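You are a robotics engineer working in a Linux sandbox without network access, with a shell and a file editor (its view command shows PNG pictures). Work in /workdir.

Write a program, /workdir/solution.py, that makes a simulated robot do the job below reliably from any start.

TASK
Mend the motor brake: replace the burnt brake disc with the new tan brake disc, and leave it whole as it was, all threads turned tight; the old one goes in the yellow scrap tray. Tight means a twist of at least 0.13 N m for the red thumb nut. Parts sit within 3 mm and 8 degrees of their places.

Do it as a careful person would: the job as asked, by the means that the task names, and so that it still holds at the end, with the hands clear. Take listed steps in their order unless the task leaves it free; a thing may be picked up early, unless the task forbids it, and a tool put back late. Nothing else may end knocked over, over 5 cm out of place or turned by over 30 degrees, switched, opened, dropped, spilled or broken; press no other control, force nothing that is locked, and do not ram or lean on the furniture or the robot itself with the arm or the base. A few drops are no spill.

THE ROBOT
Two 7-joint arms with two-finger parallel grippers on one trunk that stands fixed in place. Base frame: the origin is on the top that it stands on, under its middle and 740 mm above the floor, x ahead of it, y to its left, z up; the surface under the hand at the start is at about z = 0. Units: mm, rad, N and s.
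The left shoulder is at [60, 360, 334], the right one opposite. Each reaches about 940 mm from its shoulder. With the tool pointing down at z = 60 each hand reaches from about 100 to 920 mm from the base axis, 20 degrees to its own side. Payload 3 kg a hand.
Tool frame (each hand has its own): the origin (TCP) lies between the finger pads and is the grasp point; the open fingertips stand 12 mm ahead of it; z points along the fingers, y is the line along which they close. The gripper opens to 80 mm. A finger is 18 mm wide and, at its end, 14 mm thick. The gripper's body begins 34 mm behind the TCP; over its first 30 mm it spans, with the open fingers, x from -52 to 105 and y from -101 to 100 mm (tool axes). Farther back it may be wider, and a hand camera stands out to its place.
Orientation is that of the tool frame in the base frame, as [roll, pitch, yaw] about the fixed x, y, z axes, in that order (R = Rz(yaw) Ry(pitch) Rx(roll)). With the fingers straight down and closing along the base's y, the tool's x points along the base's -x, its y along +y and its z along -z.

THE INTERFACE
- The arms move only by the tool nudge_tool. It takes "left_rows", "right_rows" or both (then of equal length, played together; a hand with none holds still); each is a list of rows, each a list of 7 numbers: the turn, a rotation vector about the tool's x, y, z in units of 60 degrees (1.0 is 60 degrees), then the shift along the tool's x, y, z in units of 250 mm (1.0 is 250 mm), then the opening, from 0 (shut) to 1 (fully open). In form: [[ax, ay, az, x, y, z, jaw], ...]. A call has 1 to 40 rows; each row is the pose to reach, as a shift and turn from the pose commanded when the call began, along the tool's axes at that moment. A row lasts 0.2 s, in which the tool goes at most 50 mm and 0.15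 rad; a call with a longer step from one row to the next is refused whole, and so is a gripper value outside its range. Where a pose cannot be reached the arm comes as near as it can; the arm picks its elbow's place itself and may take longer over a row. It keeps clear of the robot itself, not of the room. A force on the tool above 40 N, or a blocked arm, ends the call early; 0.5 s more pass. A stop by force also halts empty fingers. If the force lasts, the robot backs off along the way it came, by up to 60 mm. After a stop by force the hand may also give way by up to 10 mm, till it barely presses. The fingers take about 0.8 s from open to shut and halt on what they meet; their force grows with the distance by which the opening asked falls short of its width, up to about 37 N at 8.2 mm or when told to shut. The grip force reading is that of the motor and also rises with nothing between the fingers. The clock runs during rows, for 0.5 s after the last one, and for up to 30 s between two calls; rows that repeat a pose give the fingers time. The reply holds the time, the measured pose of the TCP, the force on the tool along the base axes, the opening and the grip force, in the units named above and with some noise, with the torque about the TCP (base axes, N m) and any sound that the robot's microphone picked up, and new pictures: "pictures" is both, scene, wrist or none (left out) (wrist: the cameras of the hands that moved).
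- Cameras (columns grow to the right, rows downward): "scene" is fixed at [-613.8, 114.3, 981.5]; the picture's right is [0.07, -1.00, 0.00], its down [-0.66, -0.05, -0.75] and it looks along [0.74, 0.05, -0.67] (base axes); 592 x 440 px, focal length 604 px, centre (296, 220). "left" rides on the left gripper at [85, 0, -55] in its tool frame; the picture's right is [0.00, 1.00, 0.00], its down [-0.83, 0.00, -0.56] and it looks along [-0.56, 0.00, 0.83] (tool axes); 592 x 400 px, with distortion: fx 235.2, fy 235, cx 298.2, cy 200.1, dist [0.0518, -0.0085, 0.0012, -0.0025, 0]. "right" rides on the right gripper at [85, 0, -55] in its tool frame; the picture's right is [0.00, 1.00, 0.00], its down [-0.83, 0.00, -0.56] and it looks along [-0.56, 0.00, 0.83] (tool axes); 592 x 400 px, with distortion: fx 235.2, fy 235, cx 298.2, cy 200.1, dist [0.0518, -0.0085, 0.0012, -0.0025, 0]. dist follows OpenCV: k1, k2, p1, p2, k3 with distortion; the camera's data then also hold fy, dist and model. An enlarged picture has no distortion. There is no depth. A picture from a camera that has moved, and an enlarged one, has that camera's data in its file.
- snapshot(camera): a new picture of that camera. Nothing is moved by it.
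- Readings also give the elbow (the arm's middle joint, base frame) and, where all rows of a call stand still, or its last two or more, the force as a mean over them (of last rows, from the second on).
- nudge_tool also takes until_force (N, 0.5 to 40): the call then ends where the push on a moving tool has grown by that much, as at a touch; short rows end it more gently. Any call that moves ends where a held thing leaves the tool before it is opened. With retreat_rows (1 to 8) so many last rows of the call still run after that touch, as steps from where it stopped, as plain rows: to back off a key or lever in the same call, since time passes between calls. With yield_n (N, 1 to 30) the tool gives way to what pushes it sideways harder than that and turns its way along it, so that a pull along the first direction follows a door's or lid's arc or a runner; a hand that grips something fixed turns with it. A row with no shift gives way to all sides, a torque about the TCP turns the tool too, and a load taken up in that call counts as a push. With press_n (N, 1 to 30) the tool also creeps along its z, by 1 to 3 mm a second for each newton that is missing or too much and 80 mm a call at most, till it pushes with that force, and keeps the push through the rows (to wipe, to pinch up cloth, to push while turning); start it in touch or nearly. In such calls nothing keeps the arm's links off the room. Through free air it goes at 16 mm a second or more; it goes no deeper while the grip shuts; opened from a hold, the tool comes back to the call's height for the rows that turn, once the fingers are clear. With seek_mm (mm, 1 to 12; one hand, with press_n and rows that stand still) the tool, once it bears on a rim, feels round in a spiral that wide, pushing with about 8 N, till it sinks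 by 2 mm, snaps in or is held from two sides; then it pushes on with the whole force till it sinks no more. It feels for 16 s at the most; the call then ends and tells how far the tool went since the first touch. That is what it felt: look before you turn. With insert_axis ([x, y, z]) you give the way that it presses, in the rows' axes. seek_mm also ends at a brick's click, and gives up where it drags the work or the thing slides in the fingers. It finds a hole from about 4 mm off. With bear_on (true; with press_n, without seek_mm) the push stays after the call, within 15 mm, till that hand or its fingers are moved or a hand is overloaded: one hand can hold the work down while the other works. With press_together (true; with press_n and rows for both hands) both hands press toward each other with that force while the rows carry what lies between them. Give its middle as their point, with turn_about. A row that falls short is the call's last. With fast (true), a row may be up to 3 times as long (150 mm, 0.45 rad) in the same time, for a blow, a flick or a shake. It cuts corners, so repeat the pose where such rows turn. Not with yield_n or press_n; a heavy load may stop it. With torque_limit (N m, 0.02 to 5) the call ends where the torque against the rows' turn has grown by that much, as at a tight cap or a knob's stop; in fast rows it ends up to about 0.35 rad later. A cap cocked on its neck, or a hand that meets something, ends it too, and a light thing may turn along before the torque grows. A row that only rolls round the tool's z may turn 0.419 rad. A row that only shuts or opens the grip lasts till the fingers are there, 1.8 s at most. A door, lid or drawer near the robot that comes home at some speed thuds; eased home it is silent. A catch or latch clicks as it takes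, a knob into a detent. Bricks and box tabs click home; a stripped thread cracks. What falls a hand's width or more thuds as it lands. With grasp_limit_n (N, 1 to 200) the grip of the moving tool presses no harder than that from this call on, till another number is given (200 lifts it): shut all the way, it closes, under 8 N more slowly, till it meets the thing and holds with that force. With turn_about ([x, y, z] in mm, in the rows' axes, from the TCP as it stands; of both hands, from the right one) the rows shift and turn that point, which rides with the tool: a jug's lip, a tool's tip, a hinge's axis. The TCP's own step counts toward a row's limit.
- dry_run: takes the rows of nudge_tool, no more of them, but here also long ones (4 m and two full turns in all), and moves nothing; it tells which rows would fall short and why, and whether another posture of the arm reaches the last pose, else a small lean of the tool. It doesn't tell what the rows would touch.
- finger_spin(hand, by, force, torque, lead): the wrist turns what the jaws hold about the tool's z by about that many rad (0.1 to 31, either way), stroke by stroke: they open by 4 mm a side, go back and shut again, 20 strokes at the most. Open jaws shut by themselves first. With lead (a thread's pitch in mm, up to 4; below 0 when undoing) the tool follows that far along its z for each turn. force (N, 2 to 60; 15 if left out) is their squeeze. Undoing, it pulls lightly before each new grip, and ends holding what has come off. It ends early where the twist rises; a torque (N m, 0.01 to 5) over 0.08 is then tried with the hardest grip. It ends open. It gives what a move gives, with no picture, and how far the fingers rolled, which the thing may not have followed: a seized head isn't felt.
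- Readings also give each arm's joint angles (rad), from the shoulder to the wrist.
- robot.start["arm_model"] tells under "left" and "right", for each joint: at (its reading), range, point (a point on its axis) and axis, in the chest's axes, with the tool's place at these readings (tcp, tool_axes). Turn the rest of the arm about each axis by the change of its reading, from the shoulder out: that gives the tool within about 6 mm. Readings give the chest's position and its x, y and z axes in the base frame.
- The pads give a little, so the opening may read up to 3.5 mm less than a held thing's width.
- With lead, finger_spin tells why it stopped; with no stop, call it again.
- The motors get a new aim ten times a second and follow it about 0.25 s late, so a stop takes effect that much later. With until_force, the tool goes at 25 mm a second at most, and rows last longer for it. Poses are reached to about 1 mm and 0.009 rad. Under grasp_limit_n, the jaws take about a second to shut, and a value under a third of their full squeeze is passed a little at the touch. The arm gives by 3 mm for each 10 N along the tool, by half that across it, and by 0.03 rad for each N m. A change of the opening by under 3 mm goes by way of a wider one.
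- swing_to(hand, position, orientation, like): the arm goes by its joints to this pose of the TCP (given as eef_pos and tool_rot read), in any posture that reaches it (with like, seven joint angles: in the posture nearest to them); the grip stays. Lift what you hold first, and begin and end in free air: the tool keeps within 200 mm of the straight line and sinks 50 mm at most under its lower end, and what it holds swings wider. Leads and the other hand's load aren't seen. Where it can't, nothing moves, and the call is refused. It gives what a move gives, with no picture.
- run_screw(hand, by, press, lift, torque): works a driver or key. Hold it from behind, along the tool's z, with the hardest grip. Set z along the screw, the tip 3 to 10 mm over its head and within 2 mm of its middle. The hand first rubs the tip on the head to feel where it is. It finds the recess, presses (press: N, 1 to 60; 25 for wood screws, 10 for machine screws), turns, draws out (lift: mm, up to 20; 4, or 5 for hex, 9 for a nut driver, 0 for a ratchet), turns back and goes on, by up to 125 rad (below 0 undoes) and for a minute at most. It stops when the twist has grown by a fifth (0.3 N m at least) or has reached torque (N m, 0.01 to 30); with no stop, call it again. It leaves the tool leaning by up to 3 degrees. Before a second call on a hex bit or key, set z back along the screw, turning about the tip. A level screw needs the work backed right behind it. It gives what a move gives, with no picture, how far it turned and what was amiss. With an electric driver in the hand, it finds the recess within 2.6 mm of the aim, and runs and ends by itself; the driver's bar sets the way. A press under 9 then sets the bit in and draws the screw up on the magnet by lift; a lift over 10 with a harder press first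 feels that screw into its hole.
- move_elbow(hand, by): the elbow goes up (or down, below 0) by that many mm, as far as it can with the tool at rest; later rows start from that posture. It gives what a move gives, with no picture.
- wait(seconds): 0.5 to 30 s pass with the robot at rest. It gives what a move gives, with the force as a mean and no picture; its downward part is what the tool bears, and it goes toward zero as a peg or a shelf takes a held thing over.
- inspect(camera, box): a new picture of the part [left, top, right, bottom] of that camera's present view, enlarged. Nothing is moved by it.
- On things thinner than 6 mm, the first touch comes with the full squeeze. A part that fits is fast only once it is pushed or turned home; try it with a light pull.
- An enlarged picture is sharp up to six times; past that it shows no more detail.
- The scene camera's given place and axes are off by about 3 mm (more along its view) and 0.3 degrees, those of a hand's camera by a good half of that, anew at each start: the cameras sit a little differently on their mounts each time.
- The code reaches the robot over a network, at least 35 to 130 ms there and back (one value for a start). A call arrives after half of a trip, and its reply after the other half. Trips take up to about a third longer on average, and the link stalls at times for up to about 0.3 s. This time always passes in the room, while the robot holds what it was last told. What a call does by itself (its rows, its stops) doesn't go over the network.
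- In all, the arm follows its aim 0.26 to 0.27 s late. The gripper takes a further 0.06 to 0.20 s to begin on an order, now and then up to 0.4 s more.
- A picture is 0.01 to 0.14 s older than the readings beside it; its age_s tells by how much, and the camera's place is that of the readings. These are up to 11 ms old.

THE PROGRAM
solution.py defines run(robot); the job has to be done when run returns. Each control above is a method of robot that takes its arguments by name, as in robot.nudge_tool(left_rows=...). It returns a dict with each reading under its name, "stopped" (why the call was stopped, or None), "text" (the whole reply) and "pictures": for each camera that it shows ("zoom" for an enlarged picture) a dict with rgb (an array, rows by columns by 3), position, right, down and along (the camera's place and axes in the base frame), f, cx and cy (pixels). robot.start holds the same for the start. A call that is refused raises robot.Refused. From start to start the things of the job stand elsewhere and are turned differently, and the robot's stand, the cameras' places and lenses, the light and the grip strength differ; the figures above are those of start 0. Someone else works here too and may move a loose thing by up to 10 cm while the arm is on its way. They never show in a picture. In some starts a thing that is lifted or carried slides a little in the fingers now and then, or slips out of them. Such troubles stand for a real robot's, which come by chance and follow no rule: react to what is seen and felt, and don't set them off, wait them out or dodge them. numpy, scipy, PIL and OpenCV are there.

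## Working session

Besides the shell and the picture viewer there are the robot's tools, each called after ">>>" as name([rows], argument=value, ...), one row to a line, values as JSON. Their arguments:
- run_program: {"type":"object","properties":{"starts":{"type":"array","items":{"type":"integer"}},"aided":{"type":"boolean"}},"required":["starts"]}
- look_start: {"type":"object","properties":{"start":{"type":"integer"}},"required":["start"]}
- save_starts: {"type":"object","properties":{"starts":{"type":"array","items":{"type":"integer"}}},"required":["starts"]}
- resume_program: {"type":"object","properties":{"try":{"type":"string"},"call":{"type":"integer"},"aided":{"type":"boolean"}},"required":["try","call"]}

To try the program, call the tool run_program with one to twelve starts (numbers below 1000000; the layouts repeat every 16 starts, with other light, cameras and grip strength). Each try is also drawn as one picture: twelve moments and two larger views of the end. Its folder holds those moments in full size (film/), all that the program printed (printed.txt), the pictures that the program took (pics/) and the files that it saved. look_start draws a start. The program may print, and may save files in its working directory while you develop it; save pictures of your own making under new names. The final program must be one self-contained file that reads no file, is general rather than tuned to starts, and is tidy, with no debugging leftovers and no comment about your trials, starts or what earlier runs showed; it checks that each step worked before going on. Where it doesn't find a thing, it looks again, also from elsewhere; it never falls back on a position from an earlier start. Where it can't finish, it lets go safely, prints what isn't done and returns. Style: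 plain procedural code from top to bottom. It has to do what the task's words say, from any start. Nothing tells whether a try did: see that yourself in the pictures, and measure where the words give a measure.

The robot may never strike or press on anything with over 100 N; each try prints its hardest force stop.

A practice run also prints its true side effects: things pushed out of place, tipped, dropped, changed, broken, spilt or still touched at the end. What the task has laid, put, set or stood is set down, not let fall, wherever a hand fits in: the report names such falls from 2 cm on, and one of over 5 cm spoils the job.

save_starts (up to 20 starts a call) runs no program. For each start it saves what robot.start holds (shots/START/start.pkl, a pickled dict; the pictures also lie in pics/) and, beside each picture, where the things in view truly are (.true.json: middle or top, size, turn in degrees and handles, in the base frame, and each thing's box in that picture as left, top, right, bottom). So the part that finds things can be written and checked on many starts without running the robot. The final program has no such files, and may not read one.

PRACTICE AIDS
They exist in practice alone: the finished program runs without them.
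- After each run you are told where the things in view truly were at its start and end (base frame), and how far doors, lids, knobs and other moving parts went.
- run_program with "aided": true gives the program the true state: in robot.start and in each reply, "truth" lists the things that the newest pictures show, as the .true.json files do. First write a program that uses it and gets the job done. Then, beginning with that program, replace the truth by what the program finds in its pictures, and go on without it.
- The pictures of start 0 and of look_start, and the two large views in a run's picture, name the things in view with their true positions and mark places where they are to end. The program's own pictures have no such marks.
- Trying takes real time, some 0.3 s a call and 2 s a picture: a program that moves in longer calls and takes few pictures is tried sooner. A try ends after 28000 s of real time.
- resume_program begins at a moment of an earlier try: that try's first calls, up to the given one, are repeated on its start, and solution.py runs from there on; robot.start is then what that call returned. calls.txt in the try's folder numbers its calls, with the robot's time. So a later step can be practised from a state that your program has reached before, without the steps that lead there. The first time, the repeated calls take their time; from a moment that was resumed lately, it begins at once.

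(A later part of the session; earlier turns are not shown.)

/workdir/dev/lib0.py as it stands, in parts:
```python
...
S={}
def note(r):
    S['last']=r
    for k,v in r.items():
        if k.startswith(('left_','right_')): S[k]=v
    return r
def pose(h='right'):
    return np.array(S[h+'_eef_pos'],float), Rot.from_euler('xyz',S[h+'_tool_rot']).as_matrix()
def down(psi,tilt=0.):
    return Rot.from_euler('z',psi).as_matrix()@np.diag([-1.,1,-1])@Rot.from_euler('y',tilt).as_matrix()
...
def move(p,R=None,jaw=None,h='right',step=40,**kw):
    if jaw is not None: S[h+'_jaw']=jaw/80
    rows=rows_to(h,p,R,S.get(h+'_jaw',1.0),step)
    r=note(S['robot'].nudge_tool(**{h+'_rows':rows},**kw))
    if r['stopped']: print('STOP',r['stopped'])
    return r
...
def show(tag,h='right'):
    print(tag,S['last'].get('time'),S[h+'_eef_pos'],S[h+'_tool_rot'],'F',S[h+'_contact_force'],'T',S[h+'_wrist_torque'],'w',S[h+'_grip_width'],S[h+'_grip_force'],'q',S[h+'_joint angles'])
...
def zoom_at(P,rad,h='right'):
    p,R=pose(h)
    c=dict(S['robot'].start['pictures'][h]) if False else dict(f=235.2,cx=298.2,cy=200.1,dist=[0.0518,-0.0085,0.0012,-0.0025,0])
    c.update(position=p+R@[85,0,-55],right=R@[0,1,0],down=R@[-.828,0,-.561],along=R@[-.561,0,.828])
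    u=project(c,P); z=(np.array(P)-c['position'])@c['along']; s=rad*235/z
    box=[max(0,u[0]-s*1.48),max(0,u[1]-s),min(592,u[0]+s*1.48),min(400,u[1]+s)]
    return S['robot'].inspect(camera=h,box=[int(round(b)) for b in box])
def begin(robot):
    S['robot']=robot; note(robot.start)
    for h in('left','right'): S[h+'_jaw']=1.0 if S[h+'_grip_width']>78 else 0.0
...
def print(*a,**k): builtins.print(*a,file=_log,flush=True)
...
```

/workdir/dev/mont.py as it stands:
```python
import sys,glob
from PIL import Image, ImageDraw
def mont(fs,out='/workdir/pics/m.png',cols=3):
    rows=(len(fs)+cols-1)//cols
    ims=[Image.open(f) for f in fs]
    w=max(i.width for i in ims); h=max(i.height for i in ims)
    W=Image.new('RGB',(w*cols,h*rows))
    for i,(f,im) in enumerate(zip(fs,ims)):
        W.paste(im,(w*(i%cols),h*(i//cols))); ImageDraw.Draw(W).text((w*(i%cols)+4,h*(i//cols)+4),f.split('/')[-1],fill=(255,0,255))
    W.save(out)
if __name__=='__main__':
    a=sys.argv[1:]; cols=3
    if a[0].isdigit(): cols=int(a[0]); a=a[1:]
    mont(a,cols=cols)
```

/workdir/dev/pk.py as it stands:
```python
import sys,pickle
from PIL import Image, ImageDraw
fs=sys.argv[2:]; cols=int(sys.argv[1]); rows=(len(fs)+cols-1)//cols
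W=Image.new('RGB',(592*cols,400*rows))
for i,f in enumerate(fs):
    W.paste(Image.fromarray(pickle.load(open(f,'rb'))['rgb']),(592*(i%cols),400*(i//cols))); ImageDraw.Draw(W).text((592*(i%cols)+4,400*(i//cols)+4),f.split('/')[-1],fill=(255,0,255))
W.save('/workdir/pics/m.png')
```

```bash
cd /workdir; cut -d q -f1 runs/013_start0/log.txt | cut -c1-160; cd runs/013_start0; python3 ../../dev/pk.py 3 plate_*.pkl old_*.pkl bare*0.0.pkl shaft*.pkl bare*5.pkl platedown*.pkl new_1.2* || rm ../../pics/m.png
```

```text
STOP stopped in row 3 (right hand): the force on the tool changed by as much as was asked; the commanded pose now lies on the row's line, as far along as the to
set 391.1 [226.2, -24.6, 24.4] [3.14, -0.001, -1.94] F [-0.2, -0.2, 1.5] T [0.01, -0.01, 0.02] w 18.9 36.7 
plate 412.5 [293.5, 187.8, 105.1] [-3.133, 0.002, -1.829] F [0.1, 0.3, -1.0] T [-0.01, 0.0, -0.01] w 45.8 37.2 
lifted 414.9 [293.5, 187.1, 150.4] [3.136, -0.002, -1.834] F [-0.1, 0.4, -3.1] T [0.02, -0.02, 0.03] w 45.8 36.8 
STOP stopped in row 7 (right hand): the force on the tool changed by as much as was asked; the commanded pose now lies on the row's line, as far along as the to
set 422.0 [480.1, 240.0, 19.4] [3.138, -0.005, -0.7] F [-0.1, -0.1, -1.8] T [0.01, -0.07, -0.01] w 45.8 36.8 
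old 445.9 [293.3, 187.4, 99.1] [-3.141, 0.004, -2.349] F [0.1, -0.7, -0.2] T [0.01, 0.02, 0.0] w 25.0 36.5 
lifted 448.8 [293.2, 187.6, 150.0] [-3.141, 0.004, -2.358] F [-0.6, -0.3, -1.4] T [0.01, -0.03, 0.02] w 25.0 37.0 
STOP stopped in row 5 (right hand): the force on the tool changed by as much as was asked; the commanded pose now lies on the row's line, as far along as the to
set 454.9 [185.2, 10.1, 25.1] [3.139, -0.002, -1.943] F [0.4, -0.3, -1.0] T [-0.03, -0.01, 0.01] w 25.0 36.9 
109.10536575317383
```

View /workdir/pics/m.png

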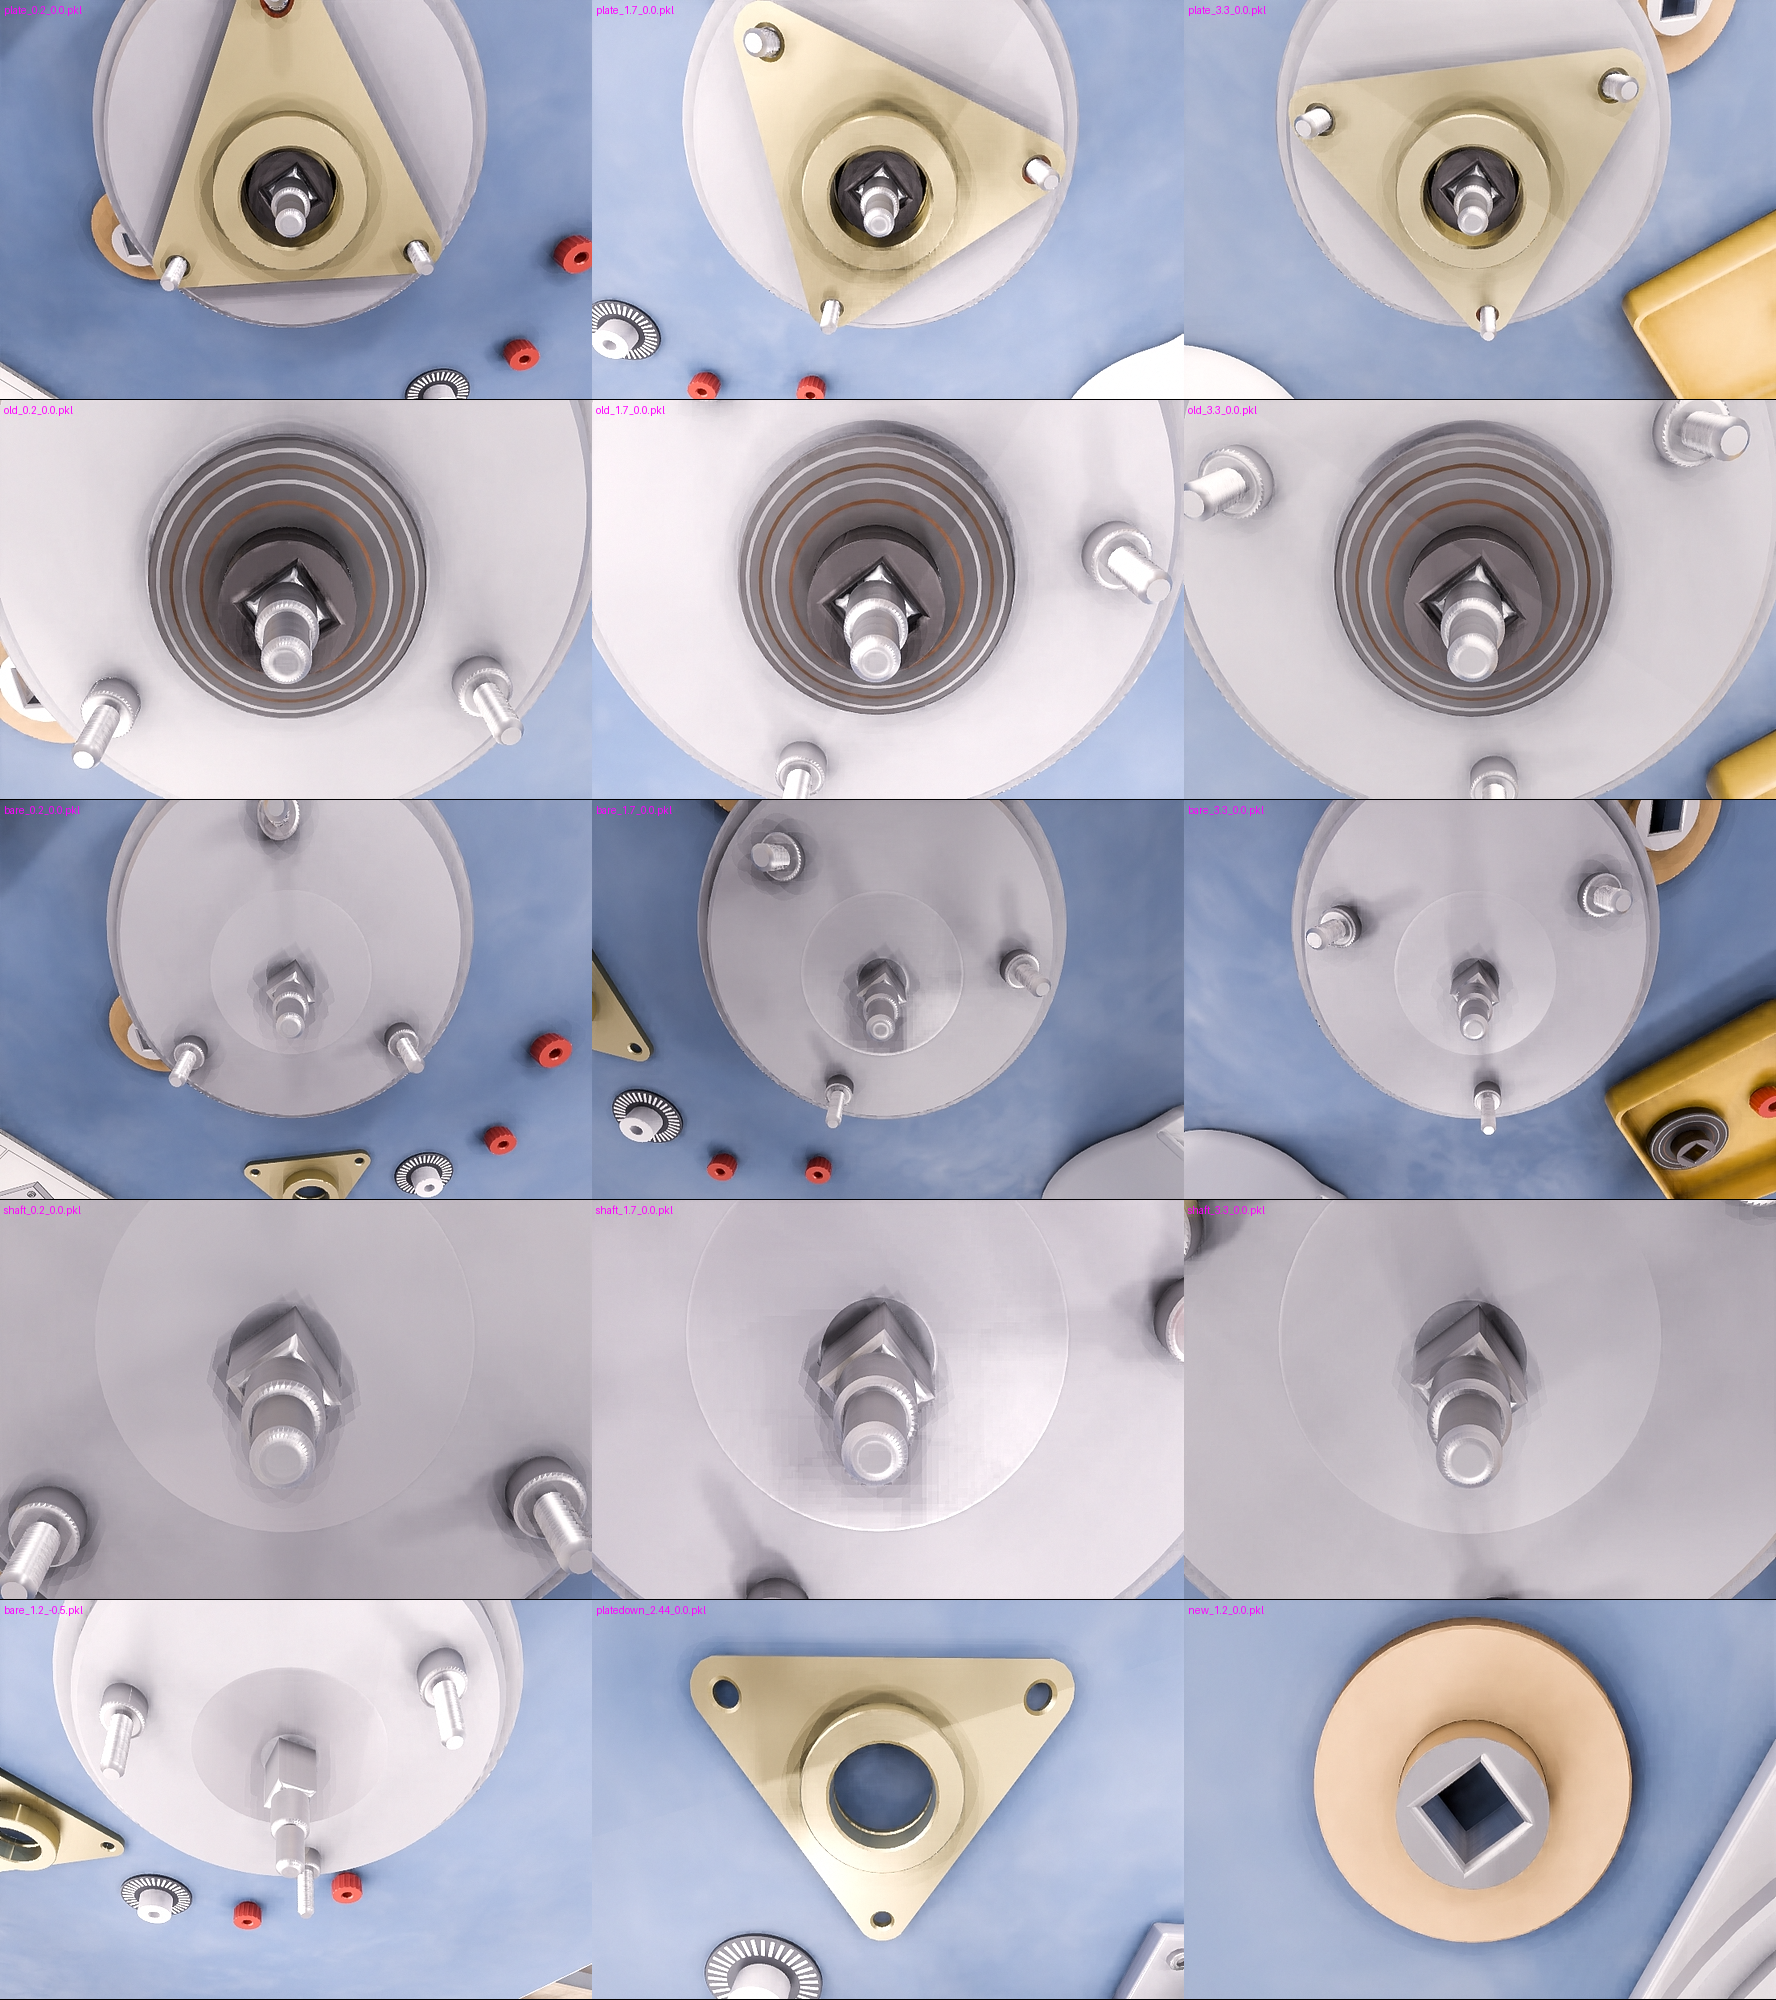

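```bash
cd /workdir; tail -1 runs/013_start0/calls.txt; cat dev/lib0.py > solution.py; cat >> solution.py <<'E'
def run(robot):
    begin(robot); S['right_jaw']=0; t0=time.time()
    note(robot.wait(seconds=0.5))
    B=np.array([293.3,187.4,0])
    move([293,40,170],down(1.571),jaw=36)
    for z,t in ((44,0),(34,0),(20,0),(20,-0.2),(20,-0.35)):
        move([293.3,50,z+20],down(1.571,t)); move([293.3,55,z],down(1.571,t))
        move([293.3,125,z],down(1.571,t),step=2,until_force=3); show(f'probe {z} {t}'); print('dist',187.4-pose()[0][1])
        move([293.3,50,z],down(1.571,t))
    move([293.3,50,200],down(1.571))
    robot.inspect(camera='scene',box=[230,120,400,250])
    move([300,100,260],down(0.0)); robot.inspect(camera='scene',box=[230,80,400,210])
    move([450,330,120],down(1.0))
    k=0
    for psi,tilt in ((0,0),(1.5,0),(3,0),(0.7,0.45),(2.3,0.45),(1.2,-0.3)):
        R=down(psi,tilt); P=np.array([450,330,10.]); cam=P-R@[-.45,0,.89]*140
        move(cam-R@[85,0,-55],R,jaw=80)
        r=zoom_at(P,30); pickle.dump(dict(r['pictures']['zoom'],tool=pose()),open(f'wheel_{k}.pkl','wb')); k+=1
E
```

```text
232 490.6 s inspect
```

>>> resume_program(try="runs/013_start0", call=232, aided=false)

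```text
start 0: the program ran to its end; ended at 556 s after 39 calls; force stops 0; side effects: none; picture: runs/014_start0/film.png
truly, at the start (base frame, mm): tan brake disc middle [360.0, 115.0, 10.0], turned -164.0 degrees; brake cover middle [293.0, 187.0, 112.0], turned -135.0 degrees; brk scrap top [202.0, -4.0, 4.0], turned -135.0 degrees; leaflet middle [612.0, 23.0, 133.0], turned -130.0 degrees; wing nut middle [356.0, -16.0, 10.0], turned -147.0 degrees
truly, at the end (base frame, mm): tan brake disc middle [360.0, 115.0, 10.0], turned -164.0 degrees; pressure plate middle [492.0, 244.0, 9.0], turned -70.0 degrees; red thumb nut middle [323.0, 361.0, 7.0], turned -157.0 degrees; red thumb nut middle [398.0, 367.0, 7.0], turned -100.0 degrees; red thumb nut middle [224.0, -29.0, 11.0], turned -53.0 degrees; code wheel middle [450.0, 330.0, 9.0], turned -158.0 degrees; brake cover middle [380.0, -200.0, 40.0], turned -169.0 degrees; burnt brake disc middle [181.0, 8.0, 14.0], turned -113.0 degrees; brk scrap top [202.0, -9.0, 4.0], turned -136.0 degrees; leaflet middle [612.0, 23.0, 133.0], turned -130.0 degrees; wing nut middle [356.0, -16.0, 10.0], turned -147.0 degrees; yellow scrap tray middle [202.0, -9.0, 15.0], turned -136.0 degrees
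```

```bash
cd /workdir; cut -d q -f1 runs/014_start0/log.txt | grep -v ^STOP| cut -c1-160; python3 dev/mont.py 4 $(ls runs/014_start0/pics/*zoom.png | tail -8)
```

```text
probe 44 0 502.7 [293.6, 111.1, 43.4] [3.14, 0.003, -1.569] F [0.0, 0.0, 0.4] T [0.0, 0.03, 0.03] w 35.7 0.0 
dist 76.30000000000001
probe 34 0 511.2 [293.8, 101.1, 33.1] [-3.138, 0.002, -1.569] F [-0.7, 0.3, -0.4] T [0.01, 0.0, -0.01] w 35.7 0.1 
dist 86.30000000000001
probe 20 0 516.7 [293.2, 66.7, 20.9] [-3.141, 0.003, -1.569] F [0.0, -0.2, -0.2] T [0.0, 0.04, -0.01] w 35.7 0.0 
dist 120.7
probe 20 -0.2 523.3 [293.1, 81.6, 19.1] [3.138, 0.199, -1.569] F [-0.5, 0.1, 0.3] T [0.0, -0.01, -0.02] w 35.7 0.1 
dist 105.80000000000001
probe 20 -0.35 531.7 [293.4, 98.7, 20.1] [-3.141, 0.352, -1.571] F [0.2, 0.1, 1.8] T [0.02, 0.0, 0.01] w 35.7 0.0 
dist 88.7
```

View /workdir/pics/m.png

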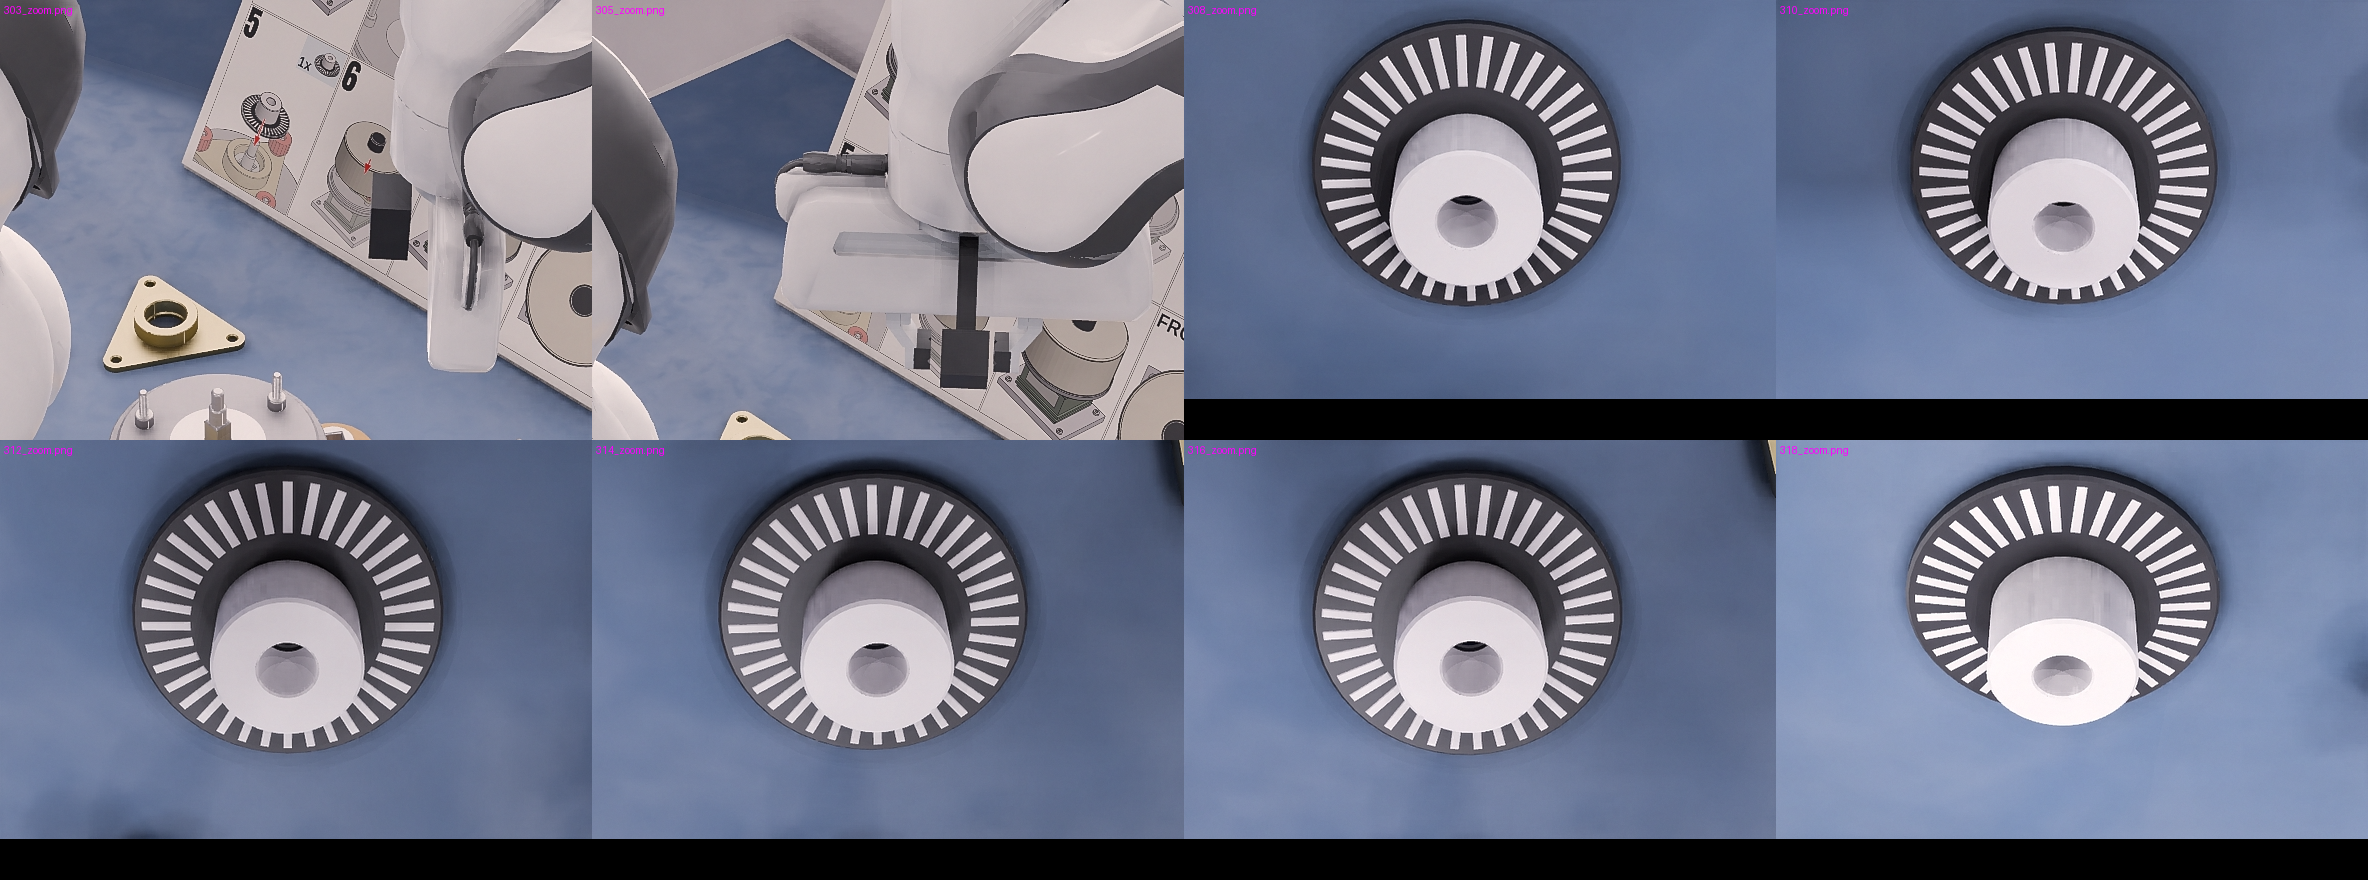

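```bash
cd /workdir; cat dev/lib0.py > solution.py; cat >> solution.py <<'E'
def run(robot):
    begin(robot); S['right_jaw']=0; t0=time.time()
    note(robot.wait(seconds=0.5))
    B=np.array([293.3,187.4,0]); N=B+49*np.array([np.cos(-np.pi/4),np.sin(-np.pi/4),0])
    move([340,140,170],down(2.356),jaw=0)
    def probe(N,psi,x,y):
        R=down(psi); p=N-R@[x,y,0]
        move([p[0],p[1],pose()[0][2]],R); move([p[0],p[1],76],R)
        r=move([p[0],p[1],38],R,step=3,until_force=2.5)
        print('P',x,y,round(104-pose()[0][2],1) if r['stopped'] else 'none')
        move([p[0],p[1],80],R)
    for x in (-32,-42,-50,-58):
        for y in (0,-30,30,-60,60,-90,90): probe(N,2.356,x,y)
    move([340,140,170],None)
    move(B+[0,0,170],down(1.3))
    N=B+49*np.array([np.cos(1.309),np.sin(1.309),0])
    move(N+[10,50,170],down(1.309))
    for x in (32,42):
        for y in (-30,30,-60,60,-90,90): probe(N,1.309,x,y)
    for x,y in ((58,0),(68,0),(78,0),(88,0),(98,0),(108,0),(85,18),(85,26)): probe(N,1.309,x,y)
E
```

```text
(no output)
```

>>> resume_program(try="runs/013_start0", call=232, aided=false)

```text
start 0: the program ran to its end; ended at 796 s after 197 calls; force stops 1, the hardest at 40 N; side effects: none; picture: runs/015_start0/film.png
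truly, at the start (base frame, mm): tan brake disc middle [360.0, 115.0, 10.0], turned -164.0 degrees; brake cover middle [293.0, 187.0, 112.0], turned -135.0 degrees; brk scrap top [202.0, -4.0, 4.0], turned -135.0 degrees; leaflet middle [612.0, 23.0, 133.0], turned -130.0 degrees; wing nut middle [356.0, -16.0, 10.0], turned -147.0 degrees
truly, at the end (base frame, mm): tan brake disc middle [360.0, 115.0, 10.0], turned -164.0 degrees; pressure plate middle [492.0, 244.0, 9.0], turned -70.0 degrees; red thumb nut middle [323.0, 361.0, 7.0], turned -157.0 degrees; red thumb nut middle [398.0, 367.0, 7.0], turned -100.0 degrees; red thumb nut middle [226.0, -24.0, 11.0], turned -52.0 degrees; code wheel middle [450.0, 330.0, 9.0], turned -158.0 degrees; brake cover middle [380.0, -200.0, 40.0], turned -169.0 degrees; burnt brake disc middle [182.0, 11.0, 14.0], turned -111.0 degrees; brk scrap top [204.0, -4.0, 4.0], turned -134.0 degrees; wing nut middle [356.0, -16.0, 10.0], turned -147.0 degrees; yellow scrap tray middle [204.0, -4.0, 15.0], turned -134.0 degrees; leaflet middle [612.0, 23.0, 133.0], turned -130.0 degrees
```

```bash
cd /workdir; grep -v "as much as was asked" runs/015_start0/log.txt | cut -c1-100 | tr '\n' ';'
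```

```text
P -32 0 44.0;P -32 -30 none;P -32 30 none;STOP stopped in row 13 (right hand): the force on the tool passed its limit at 40 N (the readings ar;P -32 -60 65.7;P -32 60 none;P -32 -90 none;P -32 90 none;P -42 0 44.1;P -42 -30 none;P -42 30 none;P -42 -60 none;P -42 60 none;P -42 -90 none;P -42 90 none;P -50 0 44.3;P -50 -30 none;P -50 30 none;P -50 -60 none;P -50 60 none;P -50 -90 none;P -50 90 none;P -58 0 63.4;P -58 -30 none;P -58 30 none;P -58 -60 none;P -58 60 none;P -58 -90 none;P -58 90 none;P 32 -30 58.3;P 32 30 59.2;P 32 -60 none;P 32 60 none;P 32 -90 none;P 32 90 none;P 42 -30 none;P 42 30 none;P 42 -60 none;P 42 60 none;P 42 -90 none;P 42 90 none;P 58 0 45.9;P 68 0 none;P 78 0 58.5;P 88 0 52.4;P 98 0 49.7;P 108 0 62.6;P 85 18 none;P 85 26 none;
```

```bash
cd /workdir; ls; ls dev runs shots; cat dev/lib0.py
```

```text
dev
pics
runs
shots
solution.py
start0
dev:
lib0.py
mont.py
pk.py

runs:
002_start0
003_start0
004_start0
005_start0
006_start0
007_start0
008_start0
009_start0
010_start1
010_start12
010_start13
010_start14
010_start4
010_start5
011_start0
012_start0
013_start0
014_start0
015_start0

shots:
0
1
10
11
12
13
14
15
2
3
4
5
6
7
8
9
import numpy as np, json, pickle, time
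import cv2
from scipy.spatial.transform import Rotation as Rot
S={}
def note(r):
    S['last']=r
    for k,v in r.items():
        if k.startswith(('left_','right_')): S[k]=v
    return r
def pose(h='right'):
    return np.array(S[h+'_eef_pos'],float), Rot.from_euler('xyz',S[h+'_tool_rot']).as_matrix()
def down(psi,tilt=0.):
    return Rot.from_euler('z',psi).as_matrix()@np.diag([-1.,1,-1])@Rot.from_euler('y',tilt).as_matrix()
def rows_to(h,p,R,jaw,step=40,turn=0.13):
    p0,R0=pose(h)
    if R is None: R=R0
    d=R0.T@(np.array(p,float)-p0); w=Rot.from_matrix(R0.T@R).as_rotvec()
    n=int(max(1,np.ceil(np.linalg.norm(d)/step),np.ceil(np.linalg.norm(w)/turn)))
    return [[*(w*k/n/(np.pi/3)),*(d*k/n/250),jaw] for k in range(1,n+1)]
def move(p,R=None,jaw=None,h='right',step=40,**kw):
    if jaw is not None: S[h+'_jaw']=jaw/80
    rows=rows_to(h,p,R,S.get(h+'_jaw',1.0),step)
    r=note(S['robot'].nudge_tool(**{h+'_rows':rows},**kw))
    if r['stopped']: print('STOP',r['stopped'])
    return r
def grip(w,h='right',**kw):
    S[h+'_jaw']=w/80
    return note(S['robot'].nudge_tool(**{h+'_rows':[[0,0,0,0,0,0,w/80]]},**kw))
def show(tag,h='right'):
    print(tag,S['last'].get('time'),S[h+'_eef_pos'],S[h+'_tool_rot'],'F',S[h+'_contact_force'],'T',S[h+'_wrist_torque'],'w',S[h+'_grip_width'],S[h+'_grip_force'],'q',S[h+'_joint angles'])
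def truth(r):
    t=r.get('truth')
    if isinstance(t,dict): t=t.get('things',t)
    for x in t or []: print('   ',x)
def project(c,P):
    d=np.array(P,float)-c['position']; z=d@c['along']
    x=d@c['right']/z; y=d@c['down']/z
    if 'dist' in c:
        k1,k2,p1,p2,k3=c['dist']; r2=x*x+y*y; g=1+k1*r2+k2*r2*r2
        x,y=x*g+2*p1*x*y+p2*(r2+2*x*x), y*g+p1*(r2+2*y*y)+2*p2*x*y
    return np.stack([c['f']*x+c['cx'],c.get('fy',c['f'])*y+c['cy']],-1)
def zoom_at(P,rad,h='right'):
    p,R=pose(h)
    c=dict(S['robot'].start['pictures'][h]) if False else dict(f=235.2,cx=298.2,cy=200.1,dist=[0.0518,-0.0085,0.0012,-0.0025,0])
    c.update(position=p+R@[85,0,-55],right=R@[0,1,0],down=R@[-.828,0,-.561],along=R@[-.561,0,.828])
    u=project(c,P); z=(np.array(P)-c['position'])@c['along']; s=rad*235/z
    box=[max(0,u[0]-s*1.48),max(0,u[1]-s),min(592,u[0]+s*1.48),min(400,u[1]+s)]
    return S['robot'].inspect(camera=h,box=[int(round(b)) for b in box])
def begin(robot):
    S['robot']=robot; note(robot.start)
    for h in('left','right'): S[h+'_jaw']=1.0 if S[h+'_grip_width']>78 else 0.0
def rel(rows,h='right',**kw):
    r=note(S['robot'].nudge_tool(**{h+'_rows':[[a[0]/(np.pi/3),a[1]/(np.pi/3),a[2]/(np.pi/3),a[3]/250,a[4]/250,a[5]/250,a[6]/80] for a in rows]},**kw))
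    S[h+'_jaw']=rows[-1][6]/80
    if r['stopped']: print('STOP',r['stopped'])
    return r
def roll(a,jaw,step=0.4,**kw):
    n=int(np.ceil(abs(a)/step))
    return rel([[0,0,a*k/n,0,0,0,jaw] for k in range(1,n+1)],**kw)
def find(name,near,r=None):
    r=r or S['robot'].snapshot(camera='right')
    t=r['truth']; t=t['things'] if isinstance(t,dict) else t
    t=[x for x in t if x['name']==name]
    return min(t,key=lambda x:np.linalg.norm(np.array(x['centre'][:2])-near[:2])) if t else None
import builtins
_log=open('log.txt','w')
def print(*a,**k): builtins.print(*a,file=_log,flush=True)
def strokes(n,a,lead,pull=False):
    rows=[]; z=0
    for i in range(n):
        rows.append([0,0,0,0,0,z,0])
        rows+= [[0,0,a*k/4,0,0,z,0] for k in range(1,5)]
        if pull and i==n-1: break
        rows.append([0,0,a,0,0,z,27])
        rows+= [[0,0,a*k/4,0,0,z,27] for k in range(3,-1,-1)]
    return rel(rows)
def orbit(P,rad,tag,dist=55,psis=(0.2,1.7,3.3),tilt=0.0):
    for psi in psis:
        R=down(psi,tilt); cam=np.array(P,float)-R@[-.3,0,.95]*(dist+75)
        move(cam-R@[85,0,-55],R,jaw=80)
        r=zoom_at(P,rad); pickle.dump(r['pictures']['zoom'],open(f'{tag}_{psi}_{tilt}.pkl','wb'))
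def put(xy,z,psi,jaw):
    p,_=pose(); move([p[0],p[1],170],None); move([*xy,170],down(psi)); move([*xy,z+8],down(psi))
    move([*xy,z-6],down(psi),until_force=3,step=2); show('set'); grip(jaw); move([*xy,z+50],down(psi))
```

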